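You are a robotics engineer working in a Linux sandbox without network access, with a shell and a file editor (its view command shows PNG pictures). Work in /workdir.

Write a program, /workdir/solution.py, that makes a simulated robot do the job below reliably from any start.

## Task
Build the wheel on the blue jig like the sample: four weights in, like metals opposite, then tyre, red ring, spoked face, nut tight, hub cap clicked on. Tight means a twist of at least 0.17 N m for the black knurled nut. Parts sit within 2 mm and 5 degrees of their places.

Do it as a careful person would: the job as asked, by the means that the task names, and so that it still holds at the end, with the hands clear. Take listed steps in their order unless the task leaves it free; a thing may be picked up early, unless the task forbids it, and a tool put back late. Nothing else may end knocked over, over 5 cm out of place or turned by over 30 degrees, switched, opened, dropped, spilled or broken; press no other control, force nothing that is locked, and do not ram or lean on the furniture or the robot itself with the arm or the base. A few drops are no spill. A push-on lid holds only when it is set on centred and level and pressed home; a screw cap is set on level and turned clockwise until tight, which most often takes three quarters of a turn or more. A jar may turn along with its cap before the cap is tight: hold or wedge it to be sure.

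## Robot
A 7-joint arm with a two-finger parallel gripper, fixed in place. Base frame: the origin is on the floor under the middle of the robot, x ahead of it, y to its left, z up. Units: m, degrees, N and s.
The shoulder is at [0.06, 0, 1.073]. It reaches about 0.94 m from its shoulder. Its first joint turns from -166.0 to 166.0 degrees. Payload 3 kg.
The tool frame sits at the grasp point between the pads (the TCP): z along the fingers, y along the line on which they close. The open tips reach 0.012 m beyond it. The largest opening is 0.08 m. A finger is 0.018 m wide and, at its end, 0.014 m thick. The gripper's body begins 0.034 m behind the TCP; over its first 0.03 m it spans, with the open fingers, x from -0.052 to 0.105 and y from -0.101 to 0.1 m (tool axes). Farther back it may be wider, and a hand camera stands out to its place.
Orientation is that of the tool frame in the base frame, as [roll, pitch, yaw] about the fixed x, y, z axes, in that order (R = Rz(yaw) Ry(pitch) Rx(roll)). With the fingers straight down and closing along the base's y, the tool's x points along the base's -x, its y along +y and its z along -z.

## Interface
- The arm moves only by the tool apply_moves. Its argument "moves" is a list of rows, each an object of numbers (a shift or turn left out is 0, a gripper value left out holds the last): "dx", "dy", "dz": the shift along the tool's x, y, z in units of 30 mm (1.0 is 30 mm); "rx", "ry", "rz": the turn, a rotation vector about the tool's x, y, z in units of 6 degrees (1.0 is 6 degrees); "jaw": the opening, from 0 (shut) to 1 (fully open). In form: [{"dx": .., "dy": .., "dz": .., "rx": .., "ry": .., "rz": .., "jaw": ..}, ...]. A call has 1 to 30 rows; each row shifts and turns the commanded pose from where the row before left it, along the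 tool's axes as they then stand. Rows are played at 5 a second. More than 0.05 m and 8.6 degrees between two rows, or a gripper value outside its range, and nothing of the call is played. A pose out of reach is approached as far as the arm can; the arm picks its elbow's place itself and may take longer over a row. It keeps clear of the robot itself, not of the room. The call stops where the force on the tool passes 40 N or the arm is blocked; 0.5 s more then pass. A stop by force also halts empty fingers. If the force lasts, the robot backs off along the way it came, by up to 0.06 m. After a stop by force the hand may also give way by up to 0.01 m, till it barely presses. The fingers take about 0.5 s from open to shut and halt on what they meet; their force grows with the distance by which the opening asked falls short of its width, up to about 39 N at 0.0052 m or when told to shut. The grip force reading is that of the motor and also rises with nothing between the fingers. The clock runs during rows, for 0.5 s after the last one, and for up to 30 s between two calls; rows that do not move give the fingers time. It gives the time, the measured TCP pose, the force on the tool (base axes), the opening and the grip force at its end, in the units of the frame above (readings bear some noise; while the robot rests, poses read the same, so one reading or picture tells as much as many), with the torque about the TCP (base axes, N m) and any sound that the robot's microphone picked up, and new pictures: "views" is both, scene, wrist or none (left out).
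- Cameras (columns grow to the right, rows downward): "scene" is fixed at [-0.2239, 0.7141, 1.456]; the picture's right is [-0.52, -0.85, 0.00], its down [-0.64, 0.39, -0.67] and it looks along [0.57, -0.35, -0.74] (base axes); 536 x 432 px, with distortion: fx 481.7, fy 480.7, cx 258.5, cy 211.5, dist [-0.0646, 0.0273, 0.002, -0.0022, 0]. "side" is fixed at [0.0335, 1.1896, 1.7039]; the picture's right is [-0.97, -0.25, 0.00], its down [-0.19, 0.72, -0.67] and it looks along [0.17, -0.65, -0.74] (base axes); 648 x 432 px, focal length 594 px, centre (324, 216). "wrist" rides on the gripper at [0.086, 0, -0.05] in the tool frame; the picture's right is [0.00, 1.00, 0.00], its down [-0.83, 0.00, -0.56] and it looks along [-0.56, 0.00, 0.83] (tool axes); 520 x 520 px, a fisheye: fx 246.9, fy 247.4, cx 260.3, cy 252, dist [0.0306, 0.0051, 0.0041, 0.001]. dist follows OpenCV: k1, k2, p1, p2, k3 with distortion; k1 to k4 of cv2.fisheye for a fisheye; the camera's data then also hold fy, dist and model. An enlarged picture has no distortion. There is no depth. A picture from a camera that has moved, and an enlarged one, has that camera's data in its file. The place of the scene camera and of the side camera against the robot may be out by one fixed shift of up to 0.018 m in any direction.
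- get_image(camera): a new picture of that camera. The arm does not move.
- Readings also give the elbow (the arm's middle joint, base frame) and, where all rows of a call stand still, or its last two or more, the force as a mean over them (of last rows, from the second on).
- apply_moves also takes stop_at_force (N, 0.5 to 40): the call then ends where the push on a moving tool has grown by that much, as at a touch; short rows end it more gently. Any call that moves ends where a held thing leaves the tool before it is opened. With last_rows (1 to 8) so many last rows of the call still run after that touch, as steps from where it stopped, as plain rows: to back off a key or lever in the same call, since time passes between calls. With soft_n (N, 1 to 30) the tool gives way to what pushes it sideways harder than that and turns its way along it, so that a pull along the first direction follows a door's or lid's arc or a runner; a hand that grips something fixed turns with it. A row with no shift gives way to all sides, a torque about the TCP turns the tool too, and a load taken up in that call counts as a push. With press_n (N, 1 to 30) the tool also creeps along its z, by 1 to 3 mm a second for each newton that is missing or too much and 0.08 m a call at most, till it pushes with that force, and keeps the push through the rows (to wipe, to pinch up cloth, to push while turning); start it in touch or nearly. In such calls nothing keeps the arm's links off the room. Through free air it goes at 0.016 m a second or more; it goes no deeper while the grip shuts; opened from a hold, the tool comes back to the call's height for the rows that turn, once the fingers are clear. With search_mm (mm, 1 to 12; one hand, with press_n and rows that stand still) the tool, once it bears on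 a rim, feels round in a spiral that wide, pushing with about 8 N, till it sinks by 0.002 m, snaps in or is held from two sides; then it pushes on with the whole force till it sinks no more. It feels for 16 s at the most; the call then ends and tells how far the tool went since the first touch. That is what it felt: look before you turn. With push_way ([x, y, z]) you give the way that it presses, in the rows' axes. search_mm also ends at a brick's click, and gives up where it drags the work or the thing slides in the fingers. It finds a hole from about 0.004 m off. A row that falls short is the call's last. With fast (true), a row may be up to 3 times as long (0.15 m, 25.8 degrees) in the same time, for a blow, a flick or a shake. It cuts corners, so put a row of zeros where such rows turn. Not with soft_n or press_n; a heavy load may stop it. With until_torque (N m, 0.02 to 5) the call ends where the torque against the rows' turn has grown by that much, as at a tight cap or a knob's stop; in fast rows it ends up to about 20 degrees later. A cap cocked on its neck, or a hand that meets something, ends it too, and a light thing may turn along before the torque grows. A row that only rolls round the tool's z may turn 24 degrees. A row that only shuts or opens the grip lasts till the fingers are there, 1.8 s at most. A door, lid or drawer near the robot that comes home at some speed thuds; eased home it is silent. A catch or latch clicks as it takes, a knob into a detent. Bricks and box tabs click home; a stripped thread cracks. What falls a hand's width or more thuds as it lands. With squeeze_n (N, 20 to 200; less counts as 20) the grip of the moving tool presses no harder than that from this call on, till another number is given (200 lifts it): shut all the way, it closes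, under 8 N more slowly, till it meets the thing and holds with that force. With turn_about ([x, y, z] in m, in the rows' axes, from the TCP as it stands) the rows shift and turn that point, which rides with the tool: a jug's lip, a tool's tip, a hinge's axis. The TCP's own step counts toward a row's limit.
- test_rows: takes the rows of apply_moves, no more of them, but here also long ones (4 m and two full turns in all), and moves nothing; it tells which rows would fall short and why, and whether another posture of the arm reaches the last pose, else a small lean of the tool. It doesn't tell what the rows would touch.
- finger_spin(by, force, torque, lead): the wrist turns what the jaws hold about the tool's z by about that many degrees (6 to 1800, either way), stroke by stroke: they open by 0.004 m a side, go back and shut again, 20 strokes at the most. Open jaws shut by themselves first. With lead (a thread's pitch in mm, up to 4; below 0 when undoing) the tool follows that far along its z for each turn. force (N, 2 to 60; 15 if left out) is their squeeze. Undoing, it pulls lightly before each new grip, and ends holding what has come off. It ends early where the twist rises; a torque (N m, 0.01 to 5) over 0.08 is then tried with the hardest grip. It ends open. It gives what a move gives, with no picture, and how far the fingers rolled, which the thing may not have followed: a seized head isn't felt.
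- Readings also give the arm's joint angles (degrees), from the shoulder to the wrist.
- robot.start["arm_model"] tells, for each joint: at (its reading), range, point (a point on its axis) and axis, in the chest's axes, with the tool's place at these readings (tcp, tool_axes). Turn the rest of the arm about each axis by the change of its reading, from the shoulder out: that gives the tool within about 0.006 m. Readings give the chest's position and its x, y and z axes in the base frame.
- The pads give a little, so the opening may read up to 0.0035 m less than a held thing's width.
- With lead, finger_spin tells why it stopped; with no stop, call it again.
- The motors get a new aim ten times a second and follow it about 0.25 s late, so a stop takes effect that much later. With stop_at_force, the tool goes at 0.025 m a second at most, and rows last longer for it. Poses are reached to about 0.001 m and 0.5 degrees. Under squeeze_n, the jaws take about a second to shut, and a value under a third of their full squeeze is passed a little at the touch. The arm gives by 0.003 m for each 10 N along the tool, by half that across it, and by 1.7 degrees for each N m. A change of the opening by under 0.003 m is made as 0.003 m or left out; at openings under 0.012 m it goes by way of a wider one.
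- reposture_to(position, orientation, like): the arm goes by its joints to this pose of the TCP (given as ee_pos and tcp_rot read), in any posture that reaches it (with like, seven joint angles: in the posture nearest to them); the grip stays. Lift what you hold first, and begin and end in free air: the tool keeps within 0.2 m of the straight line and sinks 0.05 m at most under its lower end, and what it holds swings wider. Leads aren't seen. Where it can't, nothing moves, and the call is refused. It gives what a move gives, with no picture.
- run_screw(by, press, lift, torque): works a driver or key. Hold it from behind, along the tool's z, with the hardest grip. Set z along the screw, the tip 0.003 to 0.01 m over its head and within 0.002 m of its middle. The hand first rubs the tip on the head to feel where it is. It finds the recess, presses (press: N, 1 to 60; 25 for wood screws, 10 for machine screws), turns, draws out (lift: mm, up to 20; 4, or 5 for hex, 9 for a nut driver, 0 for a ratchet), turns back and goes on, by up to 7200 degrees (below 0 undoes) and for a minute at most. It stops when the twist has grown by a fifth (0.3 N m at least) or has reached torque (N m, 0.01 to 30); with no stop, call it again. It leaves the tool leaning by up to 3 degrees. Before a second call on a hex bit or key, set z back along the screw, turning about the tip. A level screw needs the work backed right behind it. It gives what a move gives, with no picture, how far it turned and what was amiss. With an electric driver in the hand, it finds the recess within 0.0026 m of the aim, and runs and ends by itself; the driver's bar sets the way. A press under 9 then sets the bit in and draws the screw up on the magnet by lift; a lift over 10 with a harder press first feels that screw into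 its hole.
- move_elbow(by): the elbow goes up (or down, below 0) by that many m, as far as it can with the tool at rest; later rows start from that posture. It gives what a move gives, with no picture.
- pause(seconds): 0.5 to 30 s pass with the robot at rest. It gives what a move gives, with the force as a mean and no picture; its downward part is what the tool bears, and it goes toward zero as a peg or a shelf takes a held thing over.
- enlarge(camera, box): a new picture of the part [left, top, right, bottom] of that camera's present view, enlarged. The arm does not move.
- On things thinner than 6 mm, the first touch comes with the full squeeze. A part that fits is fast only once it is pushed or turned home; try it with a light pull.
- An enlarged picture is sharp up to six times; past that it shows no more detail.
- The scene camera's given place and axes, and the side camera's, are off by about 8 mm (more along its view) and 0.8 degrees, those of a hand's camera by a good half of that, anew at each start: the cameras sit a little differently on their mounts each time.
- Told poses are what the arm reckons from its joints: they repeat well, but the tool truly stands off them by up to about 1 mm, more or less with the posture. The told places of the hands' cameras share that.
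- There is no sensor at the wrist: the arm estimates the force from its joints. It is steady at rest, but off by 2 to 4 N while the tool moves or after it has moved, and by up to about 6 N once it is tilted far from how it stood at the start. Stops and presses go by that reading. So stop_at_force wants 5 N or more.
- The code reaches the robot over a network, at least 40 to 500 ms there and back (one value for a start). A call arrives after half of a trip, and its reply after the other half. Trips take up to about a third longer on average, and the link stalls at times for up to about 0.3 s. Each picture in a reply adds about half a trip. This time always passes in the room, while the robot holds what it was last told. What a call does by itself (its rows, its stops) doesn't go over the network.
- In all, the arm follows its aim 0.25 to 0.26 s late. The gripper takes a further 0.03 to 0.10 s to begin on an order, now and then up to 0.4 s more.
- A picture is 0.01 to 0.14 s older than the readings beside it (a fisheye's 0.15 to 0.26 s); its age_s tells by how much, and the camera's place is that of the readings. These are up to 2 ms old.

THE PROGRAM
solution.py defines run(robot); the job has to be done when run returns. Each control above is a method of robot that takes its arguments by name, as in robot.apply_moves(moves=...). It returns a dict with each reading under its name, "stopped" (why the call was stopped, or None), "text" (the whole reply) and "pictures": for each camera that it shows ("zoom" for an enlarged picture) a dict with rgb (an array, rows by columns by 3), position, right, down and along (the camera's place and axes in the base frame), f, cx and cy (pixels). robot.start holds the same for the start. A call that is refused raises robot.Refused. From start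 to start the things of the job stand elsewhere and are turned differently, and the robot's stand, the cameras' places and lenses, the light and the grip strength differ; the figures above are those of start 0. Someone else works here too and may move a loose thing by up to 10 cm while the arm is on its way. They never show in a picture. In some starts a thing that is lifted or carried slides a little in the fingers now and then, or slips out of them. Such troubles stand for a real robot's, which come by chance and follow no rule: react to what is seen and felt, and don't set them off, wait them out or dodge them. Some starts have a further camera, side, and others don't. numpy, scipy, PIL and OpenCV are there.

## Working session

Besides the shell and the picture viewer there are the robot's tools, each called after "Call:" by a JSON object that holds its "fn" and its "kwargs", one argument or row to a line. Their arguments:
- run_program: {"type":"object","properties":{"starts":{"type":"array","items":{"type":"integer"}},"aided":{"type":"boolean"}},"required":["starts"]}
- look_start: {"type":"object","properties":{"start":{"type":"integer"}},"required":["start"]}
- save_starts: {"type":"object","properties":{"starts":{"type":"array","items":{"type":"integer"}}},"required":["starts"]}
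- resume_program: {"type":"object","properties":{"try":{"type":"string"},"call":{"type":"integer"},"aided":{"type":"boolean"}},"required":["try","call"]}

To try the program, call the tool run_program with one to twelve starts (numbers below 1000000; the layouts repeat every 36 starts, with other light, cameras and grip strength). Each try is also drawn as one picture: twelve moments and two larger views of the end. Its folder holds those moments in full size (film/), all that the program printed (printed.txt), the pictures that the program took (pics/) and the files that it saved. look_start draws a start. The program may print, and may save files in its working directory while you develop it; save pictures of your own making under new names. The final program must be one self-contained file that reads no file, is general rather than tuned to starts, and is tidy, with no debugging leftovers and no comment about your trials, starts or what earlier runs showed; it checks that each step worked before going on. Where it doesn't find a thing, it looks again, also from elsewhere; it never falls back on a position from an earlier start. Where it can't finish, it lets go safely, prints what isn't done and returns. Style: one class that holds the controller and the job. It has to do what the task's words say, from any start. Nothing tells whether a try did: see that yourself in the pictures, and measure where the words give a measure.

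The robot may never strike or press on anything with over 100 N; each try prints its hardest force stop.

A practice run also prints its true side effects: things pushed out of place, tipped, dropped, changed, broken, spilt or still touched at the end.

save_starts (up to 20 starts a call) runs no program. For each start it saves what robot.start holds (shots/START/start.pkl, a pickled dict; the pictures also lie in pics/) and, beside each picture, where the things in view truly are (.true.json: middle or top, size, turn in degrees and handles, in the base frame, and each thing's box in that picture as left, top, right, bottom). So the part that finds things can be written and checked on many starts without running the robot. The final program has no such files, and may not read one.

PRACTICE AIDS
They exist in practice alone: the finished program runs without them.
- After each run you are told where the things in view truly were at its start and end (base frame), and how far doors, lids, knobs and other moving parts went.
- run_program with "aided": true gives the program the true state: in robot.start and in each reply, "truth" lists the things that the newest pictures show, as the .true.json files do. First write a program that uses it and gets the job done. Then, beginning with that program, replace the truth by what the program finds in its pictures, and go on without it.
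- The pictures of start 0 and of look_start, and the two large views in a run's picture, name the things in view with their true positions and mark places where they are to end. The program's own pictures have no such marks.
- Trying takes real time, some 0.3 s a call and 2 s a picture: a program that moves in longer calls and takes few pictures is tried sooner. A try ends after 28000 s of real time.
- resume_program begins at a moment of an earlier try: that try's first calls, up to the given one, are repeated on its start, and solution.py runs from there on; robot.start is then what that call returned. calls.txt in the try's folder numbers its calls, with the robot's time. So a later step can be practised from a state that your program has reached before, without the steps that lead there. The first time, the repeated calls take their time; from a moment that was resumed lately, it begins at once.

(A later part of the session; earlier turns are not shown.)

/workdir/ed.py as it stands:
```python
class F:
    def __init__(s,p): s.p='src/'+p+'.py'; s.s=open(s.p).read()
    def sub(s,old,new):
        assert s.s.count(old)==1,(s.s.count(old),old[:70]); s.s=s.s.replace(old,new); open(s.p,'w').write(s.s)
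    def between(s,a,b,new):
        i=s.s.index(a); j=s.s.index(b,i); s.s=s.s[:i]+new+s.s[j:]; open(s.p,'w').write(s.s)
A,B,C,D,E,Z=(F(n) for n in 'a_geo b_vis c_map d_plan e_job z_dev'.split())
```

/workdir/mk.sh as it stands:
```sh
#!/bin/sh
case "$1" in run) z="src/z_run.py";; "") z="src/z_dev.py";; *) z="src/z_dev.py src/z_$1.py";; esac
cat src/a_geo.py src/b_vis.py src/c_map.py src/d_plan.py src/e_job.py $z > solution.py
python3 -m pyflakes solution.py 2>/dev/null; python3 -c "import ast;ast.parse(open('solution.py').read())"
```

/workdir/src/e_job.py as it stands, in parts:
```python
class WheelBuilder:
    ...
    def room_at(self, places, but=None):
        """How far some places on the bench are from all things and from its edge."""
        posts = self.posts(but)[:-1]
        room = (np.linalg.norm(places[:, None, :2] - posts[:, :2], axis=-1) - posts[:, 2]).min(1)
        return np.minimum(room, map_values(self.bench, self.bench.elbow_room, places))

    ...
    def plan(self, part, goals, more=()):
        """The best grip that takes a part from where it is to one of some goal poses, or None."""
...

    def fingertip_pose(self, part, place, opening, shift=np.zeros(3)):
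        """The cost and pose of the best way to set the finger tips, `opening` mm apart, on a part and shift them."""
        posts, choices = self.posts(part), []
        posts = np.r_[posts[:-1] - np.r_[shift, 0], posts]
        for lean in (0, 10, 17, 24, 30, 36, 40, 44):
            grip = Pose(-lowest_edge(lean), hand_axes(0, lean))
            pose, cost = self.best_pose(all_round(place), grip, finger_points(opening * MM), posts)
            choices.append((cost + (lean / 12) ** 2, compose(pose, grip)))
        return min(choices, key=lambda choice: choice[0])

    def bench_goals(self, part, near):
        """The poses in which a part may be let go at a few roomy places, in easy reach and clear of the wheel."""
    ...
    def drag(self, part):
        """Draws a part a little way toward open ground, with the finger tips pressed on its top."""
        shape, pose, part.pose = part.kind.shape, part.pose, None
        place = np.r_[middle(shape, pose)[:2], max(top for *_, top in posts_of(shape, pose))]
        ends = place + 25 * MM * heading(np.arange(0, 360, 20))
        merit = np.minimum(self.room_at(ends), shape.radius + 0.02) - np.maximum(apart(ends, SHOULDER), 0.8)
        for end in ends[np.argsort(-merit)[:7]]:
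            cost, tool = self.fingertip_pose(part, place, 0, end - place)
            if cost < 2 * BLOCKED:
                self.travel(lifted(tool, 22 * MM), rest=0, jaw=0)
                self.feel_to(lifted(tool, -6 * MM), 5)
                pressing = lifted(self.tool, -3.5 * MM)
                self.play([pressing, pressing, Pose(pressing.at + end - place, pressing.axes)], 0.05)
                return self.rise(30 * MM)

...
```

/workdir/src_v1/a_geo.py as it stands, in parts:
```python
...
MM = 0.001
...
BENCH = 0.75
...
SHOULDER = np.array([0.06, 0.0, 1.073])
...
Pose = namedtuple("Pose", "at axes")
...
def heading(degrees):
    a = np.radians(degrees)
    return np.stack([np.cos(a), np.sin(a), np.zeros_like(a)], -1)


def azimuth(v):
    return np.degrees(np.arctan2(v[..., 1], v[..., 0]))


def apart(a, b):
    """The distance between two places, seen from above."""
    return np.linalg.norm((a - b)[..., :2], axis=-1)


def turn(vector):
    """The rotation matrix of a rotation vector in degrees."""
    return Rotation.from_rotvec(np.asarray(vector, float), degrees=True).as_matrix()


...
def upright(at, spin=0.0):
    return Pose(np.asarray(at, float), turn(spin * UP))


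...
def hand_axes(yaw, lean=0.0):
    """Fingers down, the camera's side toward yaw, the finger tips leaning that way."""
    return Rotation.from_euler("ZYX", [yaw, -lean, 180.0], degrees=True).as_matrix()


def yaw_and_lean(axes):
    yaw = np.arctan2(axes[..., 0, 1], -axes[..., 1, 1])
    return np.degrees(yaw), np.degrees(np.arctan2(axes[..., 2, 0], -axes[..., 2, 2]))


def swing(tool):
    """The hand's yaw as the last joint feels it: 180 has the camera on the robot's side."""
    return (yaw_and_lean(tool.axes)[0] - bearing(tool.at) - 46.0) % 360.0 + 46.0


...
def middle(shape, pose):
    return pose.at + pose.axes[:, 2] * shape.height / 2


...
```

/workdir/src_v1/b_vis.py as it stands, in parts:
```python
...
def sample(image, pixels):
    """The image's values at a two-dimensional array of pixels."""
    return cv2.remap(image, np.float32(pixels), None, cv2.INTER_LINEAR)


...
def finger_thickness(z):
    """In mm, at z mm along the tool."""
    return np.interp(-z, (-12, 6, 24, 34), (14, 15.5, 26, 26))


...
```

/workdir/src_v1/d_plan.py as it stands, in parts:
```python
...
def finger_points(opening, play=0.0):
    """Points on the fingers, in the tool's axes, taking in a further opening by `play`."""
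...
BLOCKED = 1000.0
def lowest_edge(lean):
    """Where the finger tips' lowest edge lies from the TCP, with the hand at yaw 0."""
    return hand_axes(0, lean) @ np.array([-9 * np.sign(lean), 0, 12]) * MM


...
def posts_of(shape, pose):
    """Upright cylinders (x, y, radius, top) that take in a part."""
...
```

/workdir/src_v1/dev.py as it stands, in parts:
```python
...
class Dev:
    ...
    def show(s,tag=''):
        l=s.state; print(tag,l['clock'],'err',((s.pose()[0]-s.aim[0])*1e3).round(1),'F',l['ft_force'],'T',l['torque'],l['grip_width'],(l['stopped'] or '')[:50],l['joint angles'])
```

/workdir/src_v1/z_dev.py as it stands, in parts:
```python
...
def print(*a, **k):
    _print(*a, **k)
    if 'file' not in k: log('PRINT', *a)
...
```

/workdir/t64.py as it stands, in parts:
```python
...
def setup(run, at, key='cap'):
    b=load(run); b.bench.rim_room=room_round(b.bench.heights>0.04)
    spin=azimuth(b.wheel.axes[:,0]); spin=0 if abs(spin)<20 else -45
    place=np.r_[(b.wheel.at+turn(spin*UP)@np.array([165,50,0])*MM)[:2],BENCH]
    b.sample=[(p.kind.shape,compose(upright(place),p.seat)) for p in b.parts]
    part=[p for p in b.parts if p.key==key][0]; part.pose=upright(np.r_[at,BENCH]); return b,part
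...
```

```bash
cd /workdir && cp -r src src_v2 && grep -n "def finger_thickness" -A6 src/*.py | head -12; grep -n "^CAP\|^WEIGHT\|^NUT" src/a_geo.py; grep -n "def spare_reach" -A14 src/a_geo.py; grep -n "def within_reach" -A10 src/a_geo.py; grep -n "def hand_axes" -A6 src/a_geo.py; grep -n "def yaw_and_lean" -A8 src/a_geo.py; cat runs/079_start6036/printed.txt | head -30
python3 - <<'EOF'
from ed import *
E.sub('''    def fingertip_pose(self, part, place, opening, shift=np.zeros(3)):''','''    def fingertip_pose(self, part, place, opening, shift=np.zeros(3), rolls=(0,)):''')
E.sub('''        for lean in (0, 10, 17, 24, 30, 36, 40, 44):
            grip = Pose(-lowest_edge(lean), hand_axes(0, lean))
''','''        for lean, roll in product((0, 10, 17, 24, 30, 36, 40, 44), rolls):
            axes = hand_axes(0, lean) @ turn((roll, 0, 0))
            lowest = np.array([-9 * np.sign(lean), (opening / 2 + finger_thickness(12)) * np.sign(roll), 12])
            grip = Pose(-axes @ lowest * MM, axes)
''')
E.sub('''        for end in ends[np.argsort(-merit)[:7]]:
            cost, tool = self.fingertip_pose(part, place, 0, end - place)
''','''        # A hand rolled onto the corner of one finger reaches into places that are too tight for both tips.
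        for rolls, end in product([(0,), (-8, 8, -16, 16, -24, 24)], ends[np.argsort(-merit)[:7]]):
            cost, tool = self.fingertip_pose(part, place, 0, end - place, rolls=rolls)
''')
E.sub("end - place, rolls=rolls)","end - place, rolls)")
EOF
sh mk.sh; cat > t65.py <<'EOF'
import sys
sys.argv=sys.argv[:1]
exec(open('t64.py').read().split("if __name__")[0])
def try_drag(b,part):
    shape,pose=part.kind.shape,part.pose; part.pose=None
    place=np.r_[middle(shape,pose)[:2],max(top for *_,top in posts_of(shape,pose))]
    ends=place+25*MM*heading(np.arange(0,360,20))
    merit=np.minimum(b.room_at(ends),shape.radius+0.02)-np.maximum(apart(ends,SHOULDER),0.8)
    t=time.time()
    for rolls,end in product([(0,),(-8,8,-16,16,-24,24)],ends[np.argsort(-merit)[:7]]):
        cost,tool=b.fingertip_pose(part,place,0,end-place,rolls)
        if cost<2*BLOCKED:
            pts=tool.at+finger_points(0)@tool.axes.T; low=pts[pts[:,2].argmin()]
            print('  drag',len(rolls),'dir',round(azimuth(end-place)),'cost',round(cost),'swing',round(swing(tool)),'lean',round(yaw_and_lean(tool.axes)[1]),'y.z',tool.axes[2,1].round(2),'low-place',((low-place)/MM).round(1),'t',round(time.time()-t,1))
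            part.pose=upright(np.r_[end[:2],BENCH]); return True
    print('  no drag',round(time.time()-t,1)); part.pose=pose; return False
b,part=setup('073_start240',(0.5,0.779))
print(b.wheel.at,b.sample[0][1].at)
for i in range(6):
    print(part.pose.at.round(3),round(apart(part.pose.at,SHOULDER),3))
    p=b.plan(part,b.bench_goals(part,part.pose.at))
    if p: print(' plan',show(p)); break
    if not try_drag(b,part): break
EOF
python3 t65.py
```

```text
src/b_vis.py:55:def finger_thickness(z):
src/b_vis.py-56-    """In mm, at z mm along the tool."""
src/b_vis.py-57-    return np.interp(-z, (-12, 6, 24, 34), (14, 15.5, 26, 26))
src/b_vis.py-58-
src/b_vis.py-59-
src/b_vis.py-60-def is_finger(tool, opening, points):
src/b_vis.py-61-    x, y, z = np.moveaxis((points - tool.at) @ tool.axes / MM, -1, 0)
179:WEIGHT = turned([(0, 0), (5, 0), (6, 1), (6, 25), (5, 26), (0, 26)])
184:NUT = turned([(4.3, 0), (8.5, 0), (8.5, 2), (12, 2), (12, 10), (7, 10), (7, 13.1), (6.6, 13.5), (4.3, 13.5)])
185:CAP = turned([(8, 0), (9.7, 0), (10, 0.3), (10, 9), (8.5, 10.5), (0, 10.5), (0, 6.3), (7.2, 6.3), (7.2, 0.8)])
208:NUT_OPENING = 32 * MM
143:def spare_reach(tool):
144-    """How much farther the arm could stretch with the tool at this pose."""
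145-    fingers = tool.axes[..., 2]
146-    flange = tool.at - HAND_LENGTH * fingers - SHOULDER
147-    across = np.linalg.norm(np.cross(flange, fingers), axis=-1)
148-    return UPPER_ARM + FOREARM - np.hypot(across - WRIST_OFFSET, (flange * fingers).sum(-1))
149-
150-
151-def within_reach(tool):
152-    """The pose, drawn in toward the robot until the arm can take it."""
153-    while spare_reach(tool) < 4 * MM and apart(tool.at, SHOULDER) > 0.4:
154-        tool = Pose(tool.at - MM * heading(bearing(tool.at)), tool.axes)
155-    return tool
156-
157-
151:def within_reach(tool):
152-    """The pose, drawn in toward the robot until the arm can take it."""
153-    while spare_reach(tool) < 4 * MM and apart(tool.at, SHOULDER) > 0.4:
154-        tool = Pose(tool.at - MM * heading(bearing(tool.at)), tool.axes)
155-    return tool
156-
157-
158-# ---------------------------------------------------------------- the parts
159-
160-def turned(*outlines, holes=(), spokes=(), ragged=np.inf):
161-    """A round part from its (radius, height) outlines in mm; spokes and edges past `ragged` aren't fitted."""
128:def hand_axes(yaw, lean=0.0):
129-    """Fingers down, the camera's side toward yaw, the finger tips leaning that way."""
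130-    return Rotation.from_euler("ZYX", [yaw, -lean, 180.0], degrees=True).as_matrix()
131-
132-
133-def yaw_and_lean(axes):
134-    yaw = np.arctan2(axes[..., 0, 1], -axes[..., 1, 1])
133:def yaw_and_lean(axes):
134-    yaw = np.arctan2(axes[..., 0, 1], -axes[..., 1, 1])
135-    return np.degrees(yaw), np.degrees(np.arctan2(axes[..., 2, 0], -axes[..., 2, 2]))
136-
137-
138-def swing(tool):
139-    """The hand's yaw as the last joint feels it: 180 has the camera on the robot's side."""
140-    return (yaw_and_lean(tool.axes)[0] - bearing(tool.at) - 46.0) % 360.0 + 46.0
141-
Trying again: the hub cap is no longer where it was
Trying again: no grip took the hub cap where it was
Trying again: no grip took the hub cap where it was
Trying again: no grip took the hub cap where it was
Trying again: no grip took the hub cap where it was
Trying again: no grip took the hub cap where it was
Trying again: no grip took the hub cap where it was
Giving up: no grip took the hub cap where it was
Not done: brass weight, brass weight, steel weight, steel weight, tyre, red ring, spoked face, nut, hub cap
[0.4 0.7 0.8] [0.6 0.7 0.8]
[0.5 0.8 0.8] 0.895
  drag 6 dir -120 cost 50 swing 349 lean 45 y.z 0.2 low-place [0. 0. 0.] t 0.2
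[0.5 0.8 0.8] 0.87
 plan cost 12 (grip 7) w 20 lean 32>32 sw 335>298 tilt 0>0 to [569.1 541.4]
```

```bash
cd /workdir && sh mk.sh run && diff final_v2.py solution.py; awk 'length>120' solution.py | wc -l; cp solution.py final_v3.py; ls runs | sed 's/.*start//' | sort -n | tail -3
```

```text
1236c1236
<     def fingertip_pose(self, part, place, opening, shift=np.zeros(3)):
---
>     def fingertip_pose(self, part, place, opening, shift=np.zeros(3), rolls=(0,)):
1240,1241c1240,1243
<         for lean in (0, 10, 17, 24, 30, 36, 40, 44):
<             grip = Pose(-lowest_edge(lean), hand_axes(0, lean))
---
>         for lean, roll in product((0, 10, 17, 24, 30, 36, 40, 44), rolls):
>             axes = hand_axes(0, lean) @ turn((roll, 0, 0))
>             lowest = np.array([-9 * np.sign(lean), (opening / 2 + finger_thickness(12)) * np.sign(roll), 12])
>             grip = Pose(-axes @ lowest * MM, axes)
1373,1374c1375,1377
<         for end in ends[np.argsort(-merit)[:7]]:
<             cost, tool = self.fingertip_pose(part, place, 0, end - place)
---
>         # A hand rolled onto the corner of one finger reaches into places that are too tight for both tips.
>         for rolls, end in product([(0,), (-8, 8, -16, 16, -24, 24)], ends[np.argsort(-merit)[:7]]):
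>             cost, tool = self.fingertip_pose(part, place, 0, end - place, rolls)
0
6042
6045
6046
```

Call:
{"fn": "run_program", "kwargs": {
  "starts": [6036,7021,7024,7027,7030,7033,7036,7039,7043,7046,7049,7052]
}}

```text
start 6036: the program ran to its end; ended at 562 s after 374 calls; force stops 0; side effects: none; picture: runs/080_start6036/film.png
truly, at the start (base frame, m): brass wheel weight middle [0.174, 0.577, 0.763], turned 126.0 degrees; brass wheel weight middle [0.18, 0.489, 0.763], turned -146.0 degrees; steel wheel weight middle [0.066, 0.59, 0.763], turned 142.0 degrees; steel wheel weight middle [0.088, 0.669, 0.763], turned -162.0 degrees; knobbly crawler tyre middle [0.269, 0.556, 0.768], turned -94.0 degrees; red bead ring middle [0.115, 0.506, 0.754], turned 158.0 degrees; spoked wheel face middle [0.159, 0.632, 0.754], turned -163.0 degrees; black knurled nut middle [0.116, 0.567, 0.757], turned 80.0 degrees; yellow hub cap middle [0.429, 0.778, 0.755], turned 147.0 degrees; grey rim barrel middle [0.395, 0.67, 0.799], turned 0.0 degrees; wooden weight block middle [0.257, 0.708, 0.756], turned 0.0 degrees
truly, at the end (base frame, m): brass wheel weight middle [0.41, 0.67, 0.794], turned 120.0 degrees; brass wheel weight middle [0.379, 0.671, 0.794], turned -159.0 degrees; steel wheel weight middle [0.395, 0.655, 0.794], turned 20.0 degrees; steel wheel weight middle [0.395, 0.686, 0.794], turned 95.0 degrees; knobbly crawler tyre middle [0.395, 0.671, 0.794], turned -91.0 degrees; red bead ring middle [0.396, 0.671, 0.812], turned 134.0 degrees; spoked wheel face middle [0.395, 0.671, 0.816], turned 169.0 degrees; black knurled nut middle [0.395, 0.67, 0.827], turned -26.0 degrees; yellow hub cap middle [0.395, 0.67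, 0.836], turned 78.0 degrees; grey rim barrel middle [0.395, 0.67, 0.799], turned 0.0 degrees; wooden weight block middle [0.257, 0.708, 0.756], turned 0.0 degrees; sample sign middle [0.56, 0.625, 0.763], turned 0.0 degrees; finished sample wheel middle [0.56, 0.72, 0.788], turned 0.0 degrees; steel parts dish middle [0.28, 0.835, 0.771], turned 0.0 degrees; parts scale tare button middle [0.555, 0.834, 0.769], slid to -0.0 (shut 0.0, open 0.002); parts scale middle [0.5, 0.92, 0.759], turned 0.0 degrees
truly, parts that move: brake knob turns from -120 (shut) to 120 (open) degrees: -0 at the start, -0 to -0 on the way, -0 at the end; parts scale tare button slides from 0 (shut) to 2 (open) mm: -0 at the start, -0 to -0 on the way, -0 at the end
Trying again: the tyre slipped out of the fingers
Trying again: the spoked face slipped out of the fingers
Trying again: the nut is no longer where it was
The wheel is built.

start 7021: the program ran to its end; ended at 658 s after 374 calls; force stops 0; side effects: none; picture: runs/080_start7021/film.png
truly, at the start (base frame, m): brass wheel weight middle [0.227, 0.646, 0.763], turned 71.0 degrees; brass wheel weight middle [0.299, 0.497, 0.763], turned -95.0 degrees; steel wheel weight middle [0.225, 0.506, 0.763], turned 137.0 degrees; steel wheel weight middle [0.245, 0.738, 0.763], turned -11.0 degrees; knobbly crawler tyre middle [0.385, 0.615, 0.768], turned -80.0 degrees; red bead ring middle [0.216, 0.569, 0.754], turned -8.0 degrees; spoked wheel face middle [0.178, 0.675, 0.754], turned -1.0 degrees; black knurled nut middle [0.359, 0.506, 0.757], turned -37.0 degrees; yellow hub cap middle [0.514, 0.504, 0.755], turned -160.0 degrees
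truly, at the end (base frame, m): brass wheel weight middle [0.479, 0.671, 0.794], turned 58.0 degrees; brass wheel weight middle [0.511, 0.671, 0.794], turned -96.0 degrees; steel wheel weight middle [0.495, 0.655, 0.794], turned 40.0 degrees; steel wheel weight middle [0.495, 0.686, 0.794], turned -95.0 degrees; knobbly crawler tyre middle [0.495, 0.67, 0.794], turned -83.0 degrees; red bead ring middle [0.496, 0.67, 0.812], turned -118.0 degrees; spoked wheel face middle [0.495, 0.67, 0.816], turned -27.0 degrees; black knurled nut middle [0.495, 0.67, 0.827], turned -96.0 degrees; yellow hub cap middle [0.495, 0.67, 0.836], turned 180.0 degrees; grey rim barrel middle [0.495, 0.67, 0.799], turned 0.0 degrees; wooden weight block middle [0.357, 0.708, 0.756], turned 0.0 degrees; sample sign middle [0.66, 0.625, 0.763], turned 0.0 degrees; finished sample wheel middle [0.66, 0.72, 0.788], turned 0.0 degrees; steel parts dish middle [0.38, 0.835, 0.771], turned 0.0 degrees; parts scale tare button middle [0.655, 0.834, 0.769], slid to -0.0 (shut 0.0, open 0.002); parts scale middle [0.6, 0.92, 0.759], turned 0.0 degrees
truly, parts that move: brake knob turns from -120 (shut) to 120 (open) degrees: -0 at the start, -0 to -0 on the way, -0 at the end; throttle rate knob turns from -120 (shut) to 120 (open) degrees: -0 at the start, -0 to -0 on the way, -0 at the end; parts scale tare button slides from 0 (shut) to 2 (open) mm: -0 at the start, -0 to -0 on the way, -0 at the end
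Trying again: the spoked face slipped out of the fingers
Trying again: the spoked face is no longer where it was
The wheel is built.

start 7024: the program ran to its end; ended at 449 s after 308 calls; force stops 0; side effects: none; picture: runs/080_start7024/film.png
truly, at the start (base frame, m): brass wheel weight middle [0.075, 0.557, 0.763], turned 88.0 degrees; brass wheel weight middle [0.074, 0.677, 0.763], turned 148.0 degrees; steel wheel weight middle [0.09, 0.636, 0.763], turned -91.0 degrees; steel wheel weight middle [0.162, 0.665, 0.763], turned -160.0 degrees; knobbly crawler tyre middle [0.282, 0.552, 0.768], turned -35.0 degrees; red bead ring middle [0.111, 0.495, 0.754], turned -74.0 degrees; spoked wheel face middle [0.163, 0.608, 0.754], turned 0.0 degrees; black knurled nut middle [0.392, 0.463, 0.757], turned -76.0 degrees; yellow hub cap middle [0.393, 0.724, 0.755], turned -176.0 degrees; wooden weight block middle [0.257, 0.658, 0.756], turned 0.0 degrees; fresh cell middle [0.079, 0.75, 0.759], turned 0.0 degrees; fresh cell middle [0.098, 0.75, 0.759], turned 0.0 degrees; fresh cell middle [0.06, 0.75, 0.759], turned 0.0 degrees; fresh cell middle [0.041, 0.75, 0.759], turned 0.0 degrees; cell tray middle [0.07, 0.75, 0.759], turned 0.0 degrees; grey rim barrel middle [0.395, 0.62, 0.799], turned 0.0 degrees
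truly, at the end (base frame, m): brass wheel weight middle [0.412, 0.62, 0.794], turned 56.0 degrees; brass wheel weight middle [0.38, 0.62, 0.794], turned 99.0 degrees; steel wheel weight middle [0.395, 0.603, 0.794], turned 147.0 degrees; steel wheel weight middle [0.396, 0.636, 0.794], turned 91.0 degrees; knobbly crawler tyre middle [0.396, 0.62, 0.794], turned -40.0 degrees; red bead ring middle [0.396, 0.619, 0.812], turned -98.0 degrees; spoked wheel face middle [0.396, 0.62, 0.816], turned -22.0 degrees; black knurled nut middle [0.395, 0.62, 0.827], turned -139.0 degrees; yellow hub cap middle [0.395, 0.62, 0.836], turned 136.0 degrees; grey rim barrel middle [0.395, 0.62, 0.799], turned 0.0 degrees; wooden weight block middle [0.257, 0.658, 0.756], turned 0.0 degrees; sample sign middle [0.56, 0.575, 0.763], turned 0.0 degrees; finished sample wheel middle [0.56, 0.67, 0.788], turned 0.0 degrees; steel parts dish middle [0.28, 0.785, 0.771], turned 0.0 degrees; parts scale tare button middle [0.555, 0.784, 0.769], slid to -0.0 (shut 0.0, open 0.002); parts scale middle [0.5, 0.87, 0.759], turned 0.0 degrees
truly, parts that move: brake knob turns from -120 (shut) to 120 (open) degrees: -0 at the start, -0 to -0 on the way, -0 at the end; top amber parts case right latch turns from 0 (shut) to 90 (open) degrees: -0 at the start, -0 to -0 on the way, -0 at the end; middle amber parts case right latch turns from 0 (shut) to 90 (open) degrees: -0 at the start, -0 to -0 on the way, -0 at the end; parts scale tare button slides from 0 (shut) to 2 (open) mm: -0 at the start, -0 to -0 on the way, -0 at the end
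The wheel is built.

start 7027: the program ran to its end; ended at 515 s after 335 calls; force stops 0; side effects: none; picture: runs/080_start7027/film.png
truly, at the start (base frame, m): brass wheel weight middle [0.262, 0.622, 0.763], turned -35.0 degrees; brass wheel weight middle [0.309, 0.514, 0.763], turned -66.0 degrees; steel wheel weight middle [0.153, 0.599, 0.763], turned -16.0 degrees; steel wheel weight middle [0.284, 0.711, 0.763], turned 2.0 degrees; knobbly crawler tyre middle [0.387, 0.562, 0.768], turned -7.0 degrees; red bead ring middle [0.232, 0.528, 0.754], turned 97.0 degrees; spoked wheel face middle [0.219, 0.688, 0.754], turned -47.0 degrees; black knurled nut middle [0.346, 0.659, 0.757], turned 2.0 degrees; yellow hub cap middle [0.408, 0.66, 0.755], turned 84.0 degrees
truly, at the end (base frame, m): brass wheel weight middle [0.511, 0.67, 0.794], turned -38.0 degrees; brass wheel weight middle [0.479, 0.671, 0.794], turned -68.0 degrees; steel wheel weight middle [0.495, 0.655, 0.794], turned -122.0 degrees; steel wheel weight middle [0.495, 0.686, 0.794], turned -92.0 degrees; knobbly crawler tyre middle [0.495, 0.67, 0.794], turned -10.0 degrees; red bead ring middle [0.495, 0.67, 0.812], turned 138.0 degrees; spoked wheel face middle [0.495, 0.671, 0.816], turned -114.0 degrees; black knurled nut middle [0.495, 0.67, 0.827], turned -161.0 degrees; yellow hub cap middle [0.495, 0.67, 0.836], turned 102.0 degrees; grey rim barrel middle [0.495, 0.67, 0.799], turned 0.0 degrees; wooden weight block middle [0.357, 0.708, 0.756], turned 0.0 degrees; sample sign middle [0.66, 0.625, 0.763], turned 0.0 degrees; finished sample wheel middle [0.66, 0.72, 0.788], turned 0.0 degrees; steel parts dish middle [0.38, 0.835, 0.771], turned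 0.0 degrees; parts scale tare button middle [0.655, 0.834, 0.769], slid to -0.0 (shut 0.0, open 0.002); parts scale middle [0.6, 0.92, 0.759], turned 0.0 degrees
truly, parts that move: brake knob turns from -120 (shut) to 120 (open) degrees: -0 at the start, -0 to -0 on the way, -0 at the end; throttle rate knob turns from -120 (shut) to 120 (open) degrees: -0 at the start, -0 to -0 on the way, -0 at the end; steering rate knob turns from -120 (shut) to 120 (open) degrees: -0 at the start, -0 to -0 on the way, -0 at the end; parts scale tare button slides from 0 (shut) to 2 (open) mm: -0 at the start, -0 to -0 on the way, -0 at the end
The wheel is built.

start 7030: the program ran to its end; ended at 454 s after 305 calls; force stops 0; side effects: none; picture: runs/080_start7030/film.png
truly, at the start (base frame, m): brass wheel weight middle [0.276, 0.592, 0.763], turned 124.0 degrees; brass wheel weight middle [0.374, 0.592, 0.763], turned 101.0 degrees; steel wheel weight middle [0.203, 0.511, 0.763], turned 126.0 degrees; steel wheel weight middle [0.264, 0.445, 0.763], turned -81.0 degrees; knobbly crawler tyre middle [0.375, 0.511, 0.768], turned 2.0 degrees; red bead ring middle [0.268, 0.523, 0.754], turned 65.0 degrees; spoked wheel face middle [0.144, 0.508, 0.754], turned -114.0 degrees; black knurled nut middle [0.197, 0.595, 0.757], turned -16.0 degrees; yellow hub cap middle [0.564, 0.486, 0.755], turned -53.0 degrees
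truly, at the end (base frame, m): brass wheel weight middle [0.479, 0.62, 0.794], turned 109.0 degrees; brass wheel weight middle [0.511, 0.62, 0.794], turned 64.0 degrees; steel wheel weight middle [0.495, 0.604, 0.794], turned 22.0 degrees; steel wheel weight middle [0.495, 0.636, 0.794], turned -176.0 degrees; knobbly crawler tyre middle [0.495, 0.62, 0.794], turned 1.0 degrees; red bead ring middle [0.495, 0.62, 0.812], turned 48.0 degrees; spoked wheel face middle [0.495, 0.62, 0.816], turned -141.0 degrees; black knurled nut middle [0.495, 0.62, 0.827], turned -111.0 degrees; yellow hub cap middle [0.495, 0.62, 0.836], turned -43.0 degrees; grey rim barrel middle [0.495, 0.62, 0.799], turned 0.0 degrees; wooden weight block middle [0.357, 0.658, 0.756], turned 0.0 degrees; sample sign middle [0.66, 0.575, 0.763], turned 0.0 degrees; finished sample wheel middle [0.66, 0.67, 0.788], turned 0.0 degrees; steel parts dish middle [0.38, 0.785, 0.771], turned 0.0 degrees; parts scale tare button middle [0.655, 0.784, 0.769], slid to -0.0 (shut 0.0, open 0.002); parts scale middle [0.6, 0.87, 0.759], turned 0.0 degrees
truly, parts that move: brake knob turns from -120 (shut) to 120 (open) degrees: -0 at the start, -0 to -0 on the way, -0 at the end; steering rate knob turns from -120 (shut) to 120 (open) degrees: -0 at the start, -0 to -0 on the way, -0 at the end; top amber parts case right latch turns from 0 (shut) to 90 (open) degrees: -0 at the start, -0 to -0 on the way, -0 at the end; middle amber parts case right latch turns from 0 (shut) to 90 (open) degrees: -0 at the start, -0 to -0 on the way, -0 at the end; parts scale tare button slides from 0 (shut) to 2 (open) mm: -0 at the start, -0 to -0 on the way, -0 at the end
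The wheel is built.

start 7033: the program ran to its end; ended at 473 s after 335 calls; force stops 0; side effects: none; picture: runs/080_start7033/film.png
truly, at the start (base frame, m): brass wheel weight middle [0.107, 0.75, 0.763], turned 153.0 degrees; brass wheel weight middle [0.015, 0.625, 0.763], turned 6.0 degrees; steel wheel weight middle [0.056, 0.649, 0.763], turned 100.0 degrees; steel wheel weight middle [-0.004, 0.662, 0.763], turned -63.0 degrees; knobbly crawler tyre middle [0.163, 0.626, 0.768], turned 59.0 degrees; red bead ring middle [0.029, 0.789, 0.754], turned 179.0 degrees; spoked wheel face middle [0.149, 0.785, 0.754], turned -40.0 degrees; black knurled nut middle [0.106, 0.543, 0.757], turned -135.0 degrees; yellow hub cap middle [0.396, 0.563, 0.755], turned -32.0 degrees
truly, at the end (base frame, m): brass wheel weight middle [0.305, 0.572, 0.794], turned 98.0 degrees; brass wheel weight middle [0.282, 0.595, 0.794], turned -71.0 degrees; steel wheel weight middle [0.305, 0.594, 0.794], turned 118.0 degrees; steel wheel weight middle [0.282, 0.572, 0.794], turned -53.0 degrees; knobbly crawler tyre middle [0.293, 0.583, 0.794], turned 42.0 degrees; red bead ring middle [0.293, 0.583, 0.812], turned 154.0 degrees; spoked wheel face middle [0.293, 0.583, 0.816], turned -113.0 degrees; black knurled nut middle [0.293, 0.583, 0.827], turned 148.0 degrees; yellow hub cap middle [0.293, 0.583, 0.836], turned -9.0 degrees; grey rim barrel middle [0.293, 0.583, 0.799], turned -44.0 degrees; sample sign middle [0.378, 0.435, 0.763], turned -45.0 degrees; finished sample wheel middle [0.445, 0.502, 0.788], turned -45.0 degrees; wooden weight block middle [0.223, 0.708, 0.756], turned -45.0 degrees; parts scale tare button middle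 [0.522, 0.586, 0.769], slid to -0.0 (shut 0.0, open 0.002); steel parts dish middle [0.328, 0.781, 0.771], turned -45.0 degrees; parts scale middle [0.544, 0.686, 0.759], turned -45.0 degrees
truly, parts that move: parts scale tare button slides from 0 (shut) to 2 (open) mm: -0 at the start, -0 to -0 on the way, -0 at the end; brake knob turns from -120 (shut) to 120 (open) degrees: -0 at the start, -0 to -0 on the way, -0 at the end; steering rate knob turns from -120 (shut) to 120 (open) degrees: -0 at the start, -0 to -0 on the way, -0 at the end; bath start key slides from 0 (shut) to 2 (open) mm: -0 at the start, -0 to -0 on the way, -0 at the end; bath timer dial turns from -60 (shut) to 60 (open) degrees: -0 at the start, -0 to -0 on the way, -0 at the end
Trying again: the hand met something beside the spoked face
The wheel is built.

start 7036: the program ran to its end; ended at 680 s after 437 calls; force stops 0; side effects: none; picture: runs/080_start7036/film.png
truly, at the start (base frame, m): brass wheel weight middle [0.26, 0.714, 0.763], turned -132.0 degrees; brass wheel weight middle [-0.001, 0.61, 0.763], turned -31.0 degrees; steel wheel weight middle [0.229, 0.728, 0.763], turned 68.0 degrees; steel wheel weight middle [0.239, 0.772, 0.767], turned 5.0 degrees; knobbly crawler tyre middle [0.218, 0.641, 0.768], turned 0.0 degrees; red bead ring middle [0.098, 0.608, 0.754], turned -133.0 degrees; spoked wheel face middle [0.118, 0.698, 0.754], turned 163.0 degrees; black knurled nut middle [0.367, 0.624, 0.757], turned 101.0 degrees; yellow hub cap middle [0.216, 0.556, 0.755], turned -175.0 degrees
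truly, at the end (base frame, m): brass wheel weight middle [0.361, 0.72, 0.794], turned 70.0 degrees; brass wheel weight middle [0.329, 0.72, 0.794], turned -67.0 degrees; steel wheel weight middle [0.345, 0.705, 0.794], turned -54.0 degrees; steel wheel weight middle [0.345, 0.736, 0.794], turned 162.0 degrees; knobbly crawler tyre middle [0.345, 0.721, 0.794], turned -8.0 degrees; red bead ring middle [0.345, 0.72, 0.812], turned -152.0 degrees; spoked wheel face middle [0.345, 0.72, 0.816], turned 147.0 degrees; black knurled nut middle [0.345, 0.72, 0.827], turned 55.0 degrees; yellow hub cap middle [0.345, 0.72, 0.836], turned 179.0 degrees; grey rim barrel middle [0.345, 0.72, 0.799], turned 0.0 degrees; wooden weight block middle [0.188, 0.767, 0.756], turned 5.0 degrees; sample sign middle [0.51, 0.675, 0.763], turned 0.0 degrees; finished sample wheel middle [0.51, 0.77, 0.788], turned 0.0 degrees; steel parts dish middle [0.23, 0.885, 0.771], turned 0.0 degrees; parts scale tare button middle [0.505, 0.884, 0.769], slid to -0.0 (shut 0.0, open 0.002); parts scale middle [0.45, 0.97, 0.759], turned 0.0 degrees
truly, parts that move: brake knob turns from -120 (shut) to 120 (open) degrees: -0 at the start, -0 to -0 on the way, -0 at the end; throttle rate knob turns from -120 (shut) to 120 (open) degrees: -0 at the start, -0 to -0 on the way, -0 at the end; steering rate knob turns from -120 (shut) to 120 (open) degrees: -0 at the start, -0 to -0 on the way, -0 at the end; parts scale tare button slides from 0 (shut) to 2 (open) mm: -0 at the start, -0 to -0 on the way, -0 at the end
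Trying again: the brass weight slipped out of the fingers
Trying again: the brass weight slipped out of the fingers
Trying again: the brass weight slipped out of the fingers
Trying again: the nut is no longer where it was
The wheel is built.

start 7039: the program ran to its end; ended at 505 s after 318 calls; force stops 0; side effects: none; picture: runs/080_start7039/film.png
truly, at the start (base frame, m): brass wheel weight middle [0.239, 0.709, 0.763], turned -12.0 degrees; brass wheel weight middle [0.115, 0.63, 0.763], turned -136.0 degrees; steel wheel weight middle [0.334, 0.495, 0.763], turned 60.0 degrees; steel wheel weight middle [0.184, 0.588, 0.763], turned -141.0 degrees; knobbly crawler tyre middle [0.384, 0.616, 0.768], turned -3.0 degrees; red bead ring middle [0.267, 0.544, 0.754], turned 118.0 degrees; spoked wheel face middle [0.273, 0.632, 0.754], turned 172.0 degrees; black knurled nut middle [0.516, 0.557, 0.757], turned -154.0 degrees; yellow hub cap middle [0.655, 0.551, 0.755], turned -65.0 degrees
truly, at the end (base frame, m): brass wheel weight middle [0.511, 0.67, 0.794], turned -26.0 degrees; brass wheel weight middle [0.479, 0.67, 0.794], turned -162.0 degrees; steel wheel weight middle [0.495, 0.686, 0.794], turned -33.0 degrees; steel wheel weight middle [0.495, 0.654, 0.794], turned 107.0 degrees; knobbly crawler tyre middle [0.495, 0.67, 0.794], turned -14.0 degrees; red bead ring middle [0.496, 0.67, 0.812], turned 32.0 degrees; spoked wheel face middle [0.496, 0.67, 0.816], turned 90.0 degrees; black knurled nut middle [0.495, 0.67, 0.827], turned 138.0 degrees; yellow hub cap middle [0.495, 0.67, 0.836], turned -73.0 degrees; grey rim barrel middle [0.495, 0.67, 0.799], turned 0.0 degrees; wooden weight block middle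 [0.357, 0.708, 0.756], turned 0.0 degrees; sample sign middle [0.66, 0.625, 0.763], turned 0.0 degrees; finished sample wheel middle [0.66, 0.72, 0.788], turned 0.0 degrees; steel parts dish middle [0.38, 0.835, 0.771], turned 0.0 degrees; parts scale tare button middle [0.655, 0.834, 0.769], slid to -0.0 (shut 0.0, open 0.002); parts scale middle [0.6, 0.92, 0.759], turned 0.0 degrees
truly, parts that move: steering rate knob turns from -120 (shut) to 120 (open) degrees: -0 at the start, -0 to -0 on the way, -0 at the end; steering trim knob turns from -120 (shut) to 120 (open) degrees: -0 at the start, -0 to -0 on the way, -0 at the end; brake knob turns from -120 (shut) to 120 (open) degrees: -0 at the start, -0 to -0 on the way, -0 at the end; throttle rate knob turns from -120 (shut) to 120 (open) degrees: -0 at the start, -0 to -0 on the way, -0 at the end; parts scale tare button slides from 0 (shut) to 2 (open) mm: -0 at the start, -0 to -0 on the way, -0 at the end
The wheel is built.

start 7043: the program ran to its end; ended at 530 s after 325 calls; force stops 0; side effects: none; picture: runs/080_start7043/film.png
truly, at the start (base frame, m): brass wheel weight middle [0.128, 0.605, 0.763], turned 108.0 degrees; brass wheel weight middle [0.298, 0.664, 0.763], turned -63.0 degrees; steel wheel weight middle [0.332, 0.512, 0.763], turned 73.0 degrees; steel wheel weight middle [0.299, 0.49, 0.763], turned 143.0 degrees; knobbly crawler tyre middle [0.317, 0.585, 0.768], turned 0.0 degrees; red bead ring middle [0.161, 0.493, 0.754], turned 180.0 degrees; spoked wheel face middle [0.214, 0.586, 0.754], turned 0.0 degrees; black knurled nut middle [0.454, 0.583, 0.757], turned 172.0 degrees; yellow hub cap middle [0.421, 0.507, 0.755], turned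 154.0 degrees; grey rim barrel middle [0.445, 0.67, 0.799], turned 0.0 degrees; wooden weight block middle [0.307, 0.708, 0.756], turned 0.0 degrees
truly, at the end (base frame, m): brass wheel weight middle [0.43, 0.67, 0.794], turned 82.0 degrees; brass wheel weight middle [0.461, 0.67, 0.794], turned -111.0 degrees; steel wheel weight middle [0.446, 0.686, 0.794], turned -76.0 degrees; steel wheel weight middle [0.445, 0.654, 0.794], turned 49.0 degrees; knobbly crawler tyre middle [0.445, 0.67, 0.794], turned -7.0 degrees; red bead ring middle [0.446, 0.67, 0.812], turned 161.0 degrees; spoked wheel face middle [0.446, 0.67, 0.816], turned -20.0 degrees; black knurled nut middle [0.445, 0.67, 0.827], turned 53.0 degrees; yellow hub cap middle [0.445, 0.67, 0.836], turned 163.0 degrees; grey rim barrel middle [0.445, 0.67, 0.799], turned 0.0 degrees; wooden weight block middle [0.307, 0.708, 0.756], turned 0.0 degrees; sample sign middle [0.61, 0.625, 0.763], turned 0.0 degrees; finished sample wheel middle [0.61, 0.72, 0.788], turned 0.0 degrees; steel parts dish middle [0.33, 0.835, 0.771], turned 0.0 degrees; parts scale tare button middle [0.605, 0.834, 0.769], slid to -0.0 (shut 0.0, open 0.002); parts scale middle [0.55, 0.92, 0.759], turned 0.0 degrees
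truly, parts that move: brake knob turns from -120 (shut) to 120 (open) degrees: -0 at the start, -0 to -0 on the way, -0 at the end; throttle rate knob turns from -120 (shut) to 120 (open) degrees: -0 at the start, -0 to -0 on the way, -0 at the end; parts scale tare button slides from 0 (shut) to 2 (open) mm: -0 at the start, -0 to -0 on the way, -0 at the end
Trying again: the steel weight sits badly in the fingers
The wheel is built.

start 7046: the program ran to its end; ended at 622 s after 374 calls; force stops 0; side effects: none; picture: runs/080_start7046/film.png
truly, at the start (base frame, m): brass wheel weight middle [0.176, 0.633, 0.763], turned -76.0 degrees; brass wheel weight middle [0.308, 0.839, 0.763], turned -169.0 degrees; steel wheel weight middle [0.23, 0.684, 0.763], turned 44.0 degrees; steel wheel weight middle [0.275, 0.629, 0.763], turned -176.0 degrees; knobbly crawler tyre middle [0.308, 0.711, 0.768], turned 177.0 degrees; red bead ring middle [0.168, 0.777, 0.754], turned -108.0 degrees; spoked wheel face middle [0.332, 0.606, 0.754], turned 138.0 degrees; black knurled nut middle [0.065, 0.73, 0.757], turned 141.0 degrees; yellow hub cap middle [0.209, 0.644, 0.755], turned 7.0 degrees
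truly, at the end (base frame, m): brass wheel weight middle [0.429, 0.77, 0.794], turned -85.0 degrees; brass wheel weight middle [0.461, 0.77, 0.794], turned 145.0 degrees; steel wheel weight middle [0.445, 0.754, 0.794], turned -65.0 degrees; steel wheel weight middle [0.445, 0.786, 0.794], turned 71.0 degrees; knobbly crawler tyre middle [0.445, 0.77, 0.794], turned -164.0 degrees; red bead ring middle [0.444, 0.77, 0.812], turned -97.0 degrees; spoked wheel face middle [0.445, 0.77, 0.816], turned 170.0 degrees; black knurled nut middle [0.445, 0.77, 0.827], turned 73.0 degrees; yellow hub cap middle [0.445, 0.77, 0.836], turned 30.0 degrees; grey rim barrel middle [0.445, 0.77, 0.799], turned 0.0 degrees; wooden weight block middle [0.307, 0.808, 0.756], turned 0.0 degrees; sample sign middle [0.61, 0.725, 0.763], turned 0.0 degrees; finished sample wheel middle [0.61, 0.82, 0.788], turned 0.0 degrees; steel parts dish middle [0.33, 0.935, 0.771], turned 0.0 degrees; parts scale tare button middle [0.605, 0.934, 0.769], slid to -0.0 (shut 0.0, open 0.002); parts scale middle [0.55, 1.02, 0.759], turned 0.0 degrees
truly, parts that move: brake knob turns from -120 (shut) to 120 (open) degrees: -0 at the start, -0 to -0 on the way, -0 at the end; steering rate knob turns from -120 (shut) to 120 (open) degrees: -0 at the start, -0 to -0 on the way, -0 at the end; throttle rate knob turns from -120 (shut) to 120 (open) degrees: -0 at the start, -0 to -0 on the way, -0 at the end; parts scale tare button slides from 0 (shut) to 2 (open) mm: -0 at the start, -0 to -0 on the way, -0 at the end
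The wheel is built.

start 7049: the program ran to its end; ended at 466 s after 318 calls; force stops 0; side effects: none; picture: runs/080_start7049/film.png
truly, at the start (base frame, m): brass wheel weight middle [0.565, 0.26, 0.763], turned -171.0 degrees; brass wheel weight middle [0.618, 0.32, 0.763], turned 58.0 degrees; steel wheel weight middle [0.557, 0.125, 0.763], turned -132.0 degrees; steel wheel weight middle [0.642, 0.265, 0.763], turned 95.0 degrees; knobbly crawler tyre middle [0.608, 0.051, 0.768], turned -14.0 degrees; red bead ring middle [0.606, 0.214, 0.754], turned -56.0 degrees; spoked wheel face middle [0.498, 0.291, 0.754], turned 179.0 degrees; black knurled nut middle [0.686, 0.175, 0.757], turned 34.0 degrees; yellow hub cap middle [0.538, 0.177, 0.755], turned 28.0 degrees; brake knob middle [0.454, 0.629, 0.909], turned to -0.0 degrees (shut -120.0, open 120.0); steering rate knob middle [0.449, 0.651, 0.919], turned to -0.0 degrees (shut -120.0, open 120.0); throttle rate knob middle [0.467, 0.655, 0.919], turned to -0.0 degrees (shut -120.0, open 120.0); steering trim knob middle [0.443, 0.673, 0.929], turned to -0.0 degrees (shut -120.0, open 120.0); throttle trim knob middle [0.462, 0.677, 0.929], turned to -0.0 degrees (shut -120.0, open 120.0); transmitter middle [0.45, 0.689, 0.846], turned -76.0 degrees; steering wheel middle [0.475, 0.722, 0.902], turned to -0.0 degrees (shut 0.0, open 35.0)
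truly, at the end (base frame, m): brass wheel weight middle [0.799, 0.078, 0.794], turned -175.0 degrees; brass wheel weight middle [0.777, 0.1, 0.794], turned 62.0 degrees; steel wheel weight middle [0.777, 0.078, 0.794], turned 148.0 degrees; steel wheel weight middle [0.8, 0.1, 0.794], turned -5.0 degrees; knobbly crawler tyre middle [0.788, 0.089, 0.794], turned -10.0 degrees; red bead ring middle [0.788, 0.089, 0.812], turned -66.0 degrees; spoked wheel face middle [0.788, 0.089, 0.816], turned 155.0 degrees; black knurled nut middle [0.788, 0.089, 0.827], turned -27.0 degrees; yellow hub cap middle [0.788, 0.089, 0.836], turned 11.0 degrees; grey rim barrel middle [0.788, 0.089, 0.799], turned -45.0 degrees; wooden weight block middle [0.718, 0.213, 0.756], turned -45.0 degrees; sample sign middle [0.873, -0.06, 0.763], turned -45.0 degrees; finished sample wheel middle [0.94, 0.007, 0.788], turned -45.0 degrees; steel parts dish middle [0.824, 0.286, 0.771], turned -45.0 degrees; parts scale tare button middle [1.018, 0.091, 0.769], slid to -0.0 (shut 0.0, open 0.002); fresh cell middle [0.671, 0.39, 0.759], turned -45.0 degrees
truly, parts that move: brake knob turns from -120 (shut) to 120 (open) degrees: -0 at the start, -0 to -0 on the way, -0 at the end; steering rate knob turns from -120 (shut) to 120 (open) degrees: -0 at the start, -0 to -0 on the way, -0 at the end; throttle rate knob turns from -120 (shut) to 120 (open) degrees: -0 at the start, -0 to -0 on the way, -0 at the end; steering trim knob turns from -120 (shut) to 120 (open) degrees: -0 at the start, -0 to -0 on the way, -0 at the end; throttle trim knob turns from -120 (shut) to 120 (open) degrees: -0 at the start, -0 to -0 on the way, -0 at the end; steering wheel turns from 0 (shut) to 35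 (open) degrees: -0 at the start, -0 to -0 on the way, -0 at the end; top amber parts case right latch turns from 0 (shut) to 90 (open) degrees: -0 at the start, -0 to -0 on the way, -0 at the end; middle amber parts case right latch turns from 0 (shut) to 90 (open) degrees: -0 at the start, -0 to -0 on the way, -0 at the end
Trying again: the red ring slipped out of the fingers
The wheel is built.

start 7052: the program ran to its end; ended at 596 s after 389 calls; force stops 0; side effects: none; picture: runs/080_start7052/film.png
truly, at the start (base frame, m): brass wheel weight middle [0.372, 0.589, 0.763], turned 57.0 degrees; brass wheel weight middle [0.141, 0.507, 0.763], turned 133.0 degrees; steel wheel weight middle [0.219, 0.494, 0.763], turned 161.0 degrees; steel wheel weight middle [0.3, 0.548, 0.763], turned 111.0 degrees; knobbly crawler tyre middle [0.388, 0.473, 0.768], turned -8.0 degrees; red bead ring middle [0.195, 0.564, 0.754], turned -90.0 degrees; spoked wheel face middle [0.189, 0.645, 0.754], turned -167.0 degrees; black knurled nut middle [0.532, 0.455, 0.757], turned 148.0 degrees; yellow hub cap middle [0.278, 0.504, 0.755], turned -75.0 degrees; wooden weight block middle [0.357, 0.658, 0.756], turned 0.0 degrees; fresh cell middle [0.198, 0.75, 0.759], turned 0.0 degrees; fresh cell middle [0.179, 0.75, 0.759], turned 0.0 degrees; fresh cell middle [0.16, 0.75, 0.759], turned 0.0 degrees; cell tray middle [0.17, 0.75, 0.759], turned 0.0 degrees; fresh cell middle [0.141, 0.75, 0.759], turned 0.0 degrees; grey rim barrel middle [0.495, 0.62, 0.799], turned 0.0 degrees
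truly, at the end (base frame, m): brass wheel weight middle [0.511, 0.62, 0.794], turned 53.0 degrees; brass wheel weight middle [0.479, 0.62, 0.794], turned 113.0 degrees; steel wheel weight middle [0.495, 0.604, 0.794], turned 61.0 degrees; steel wheel weight middle [0.494, 0.636, 0.794], turned -22.0 degrees; knobbly crawler tyre middle [0.495, 0.62, 0.794], turned 97.0 degrees; red bead ring middle [0.495, 0.62, 0.812], turned -114.0 degrees; spoked wheel face middle [0.495, 0.62, 0.816], turned 155.0 degrees; black knurled nut middle [0.495, 0.62, 0.827], turned 82.0 degrees; yellow hub cap middle [0.495, 0.62, 0.836], turned -89.0 degrees; grey rim barrel middle [0.495, 0.62, 0.799], turned 1.0 degrees; wooden weight block middle [0.357, 0.658, 0.756], turned 0.0 degrees; sample sign middle [0.66, 0.575, 0.763], turned 0.0 degrees; finished sample wheel middle [0.66, 0.67, 0.788], turned 0.0 degrees; steel parts dish middle [0.38, 0.785, 0.771], turned 0.0 degrees; parts scale tare button middle [0.655, 0.784, 0.769], slid to -0.0 (shut 0.0, open 0.002); parts scale middle [0.6, 0.87, 0.759], turned 0.0 degrees
truly, parts that move: brake knob turns from -120 (shut) to 120 (open) degrees: -0 at the start, -0 to -0 on the way, -0 at the end; top amber parts case right latch turns from 0 (shut) to 90 (open) degrees: -0 at the start, -0 to -0 on the way, -0 at the end; middle amber parts case right latch turns from 0 (shut) to 90 (open) degrees: -0 at the start, -0 to -0 on the way, -0 at the end; parts scale tare button slides from 0 (shut) to 2 (open) mm: -0 at the start, -0 to -0 on the way, -0 at the end
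Trying again: the steel weight sits badly in the fingers
Trying again: the steel weight slipped out of the fingers
Trying again: the tyre slipped out of the fingers
Trying again: the tyre slipped out of the fingers
Trying again: the spoked face slipped out of the fingers
The wheel is built.
```

```bash
cd /workdir && sed -n 1,200p runs/079_start6036/calls.txt | cut -c1-150 | awk 'NR>=35 && NR<=100'; ls runs/080_start7036 runs/080_start7036/pics | head -30
```

```text
35 70.8 s apply_moves
36 71.0 s enlarge
37 73.0 s apply_moves
38 73.2 s enlarge
39 74.9 s apply_moves
40 75.0 s enlarge
41 76.7 s apply_moves
42 76.9 s enlarge
43 78.6 s apply_moves
44 78.8 s enlarge
45 81.2 s apply_moves
46 81.4 s enlarge
47 83.2 s apply_moves
48 83.4 s enlarge
49 84.5 s apply_moves
50 86.3 s apply_moves
51 86.5 s enlarge
52 88.1 s apply_moves
53 88.3 s enlarge
54 89.9 s apply_moves
55 90.1 s enlarge
56 91.8 s apply_moves
57 91.9 s enlarge
58 93.8 s apply_moves
59 94.0 s enlarge
60 95.6 s apply_moves
61 95.8 s enlarge
62 97.5 s apply_moves
63 97.7 s enlarge
64 99.3 s apply_moves
65 99.5 s enlarge
66 103.8 s apply_moves
67 104.0 s enlarge
68 106.4 s apply_moves
69 106.7 s enlarge
70 107.8 s apply_moves
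71 108.7 s apply_moves
72 109.5 s apply_moves
73 110.4 s apply_moves
74 111.3 s apply_moves
75 112.1 s apply_moves
76 113.0 s apply_moves
77 113.8 s apply_moves
78 114.7 s apply_moves
79 116.9 s apply_moves
80 118.1 s apply_moves
81 118.3 s enlarge
82 119.3 s apply_moves
83 121.0 s apply_moves
84 124.1 s reposture_to
85 126.3 s apply_moves
86 128.0 s apply_moves
87 130.4 s apply_moves
88 130.6 s enlarge
89 132.8 s apply_moves
90 132.9 s enlarge
91 134.2 s apply_moves
92 136.0 s apply_moves
93 138.0 s reposture_to
94 140.0 s apply_moves
95 141.6 s apply_moves
96 144.0 s apply_moves
97 144.2 s enlarge
98 146.3 s apply_moves
99 146.5 s enlarge
100 147.8 s apply_moves
runs/080_start7036:
calls.txt
film
film.png
pics
printed.txt
solution.py

runs/080_start7036/pics:
000_scene.json
000_scene.png
000_side.json
000_side.png
000_wrist.json
000_wrist.png
005_wrist.json
005_wrist.png
006_wrist.json
006_wrist.png
007_wrist.json
007_wrist.png
009_wrist.json
009_wrist.png
010_wrist.json
010_wrist.png
011_wrist.json
011_wrist.png
013_wrist.json
013_wrist.png
014_wrist.json
```

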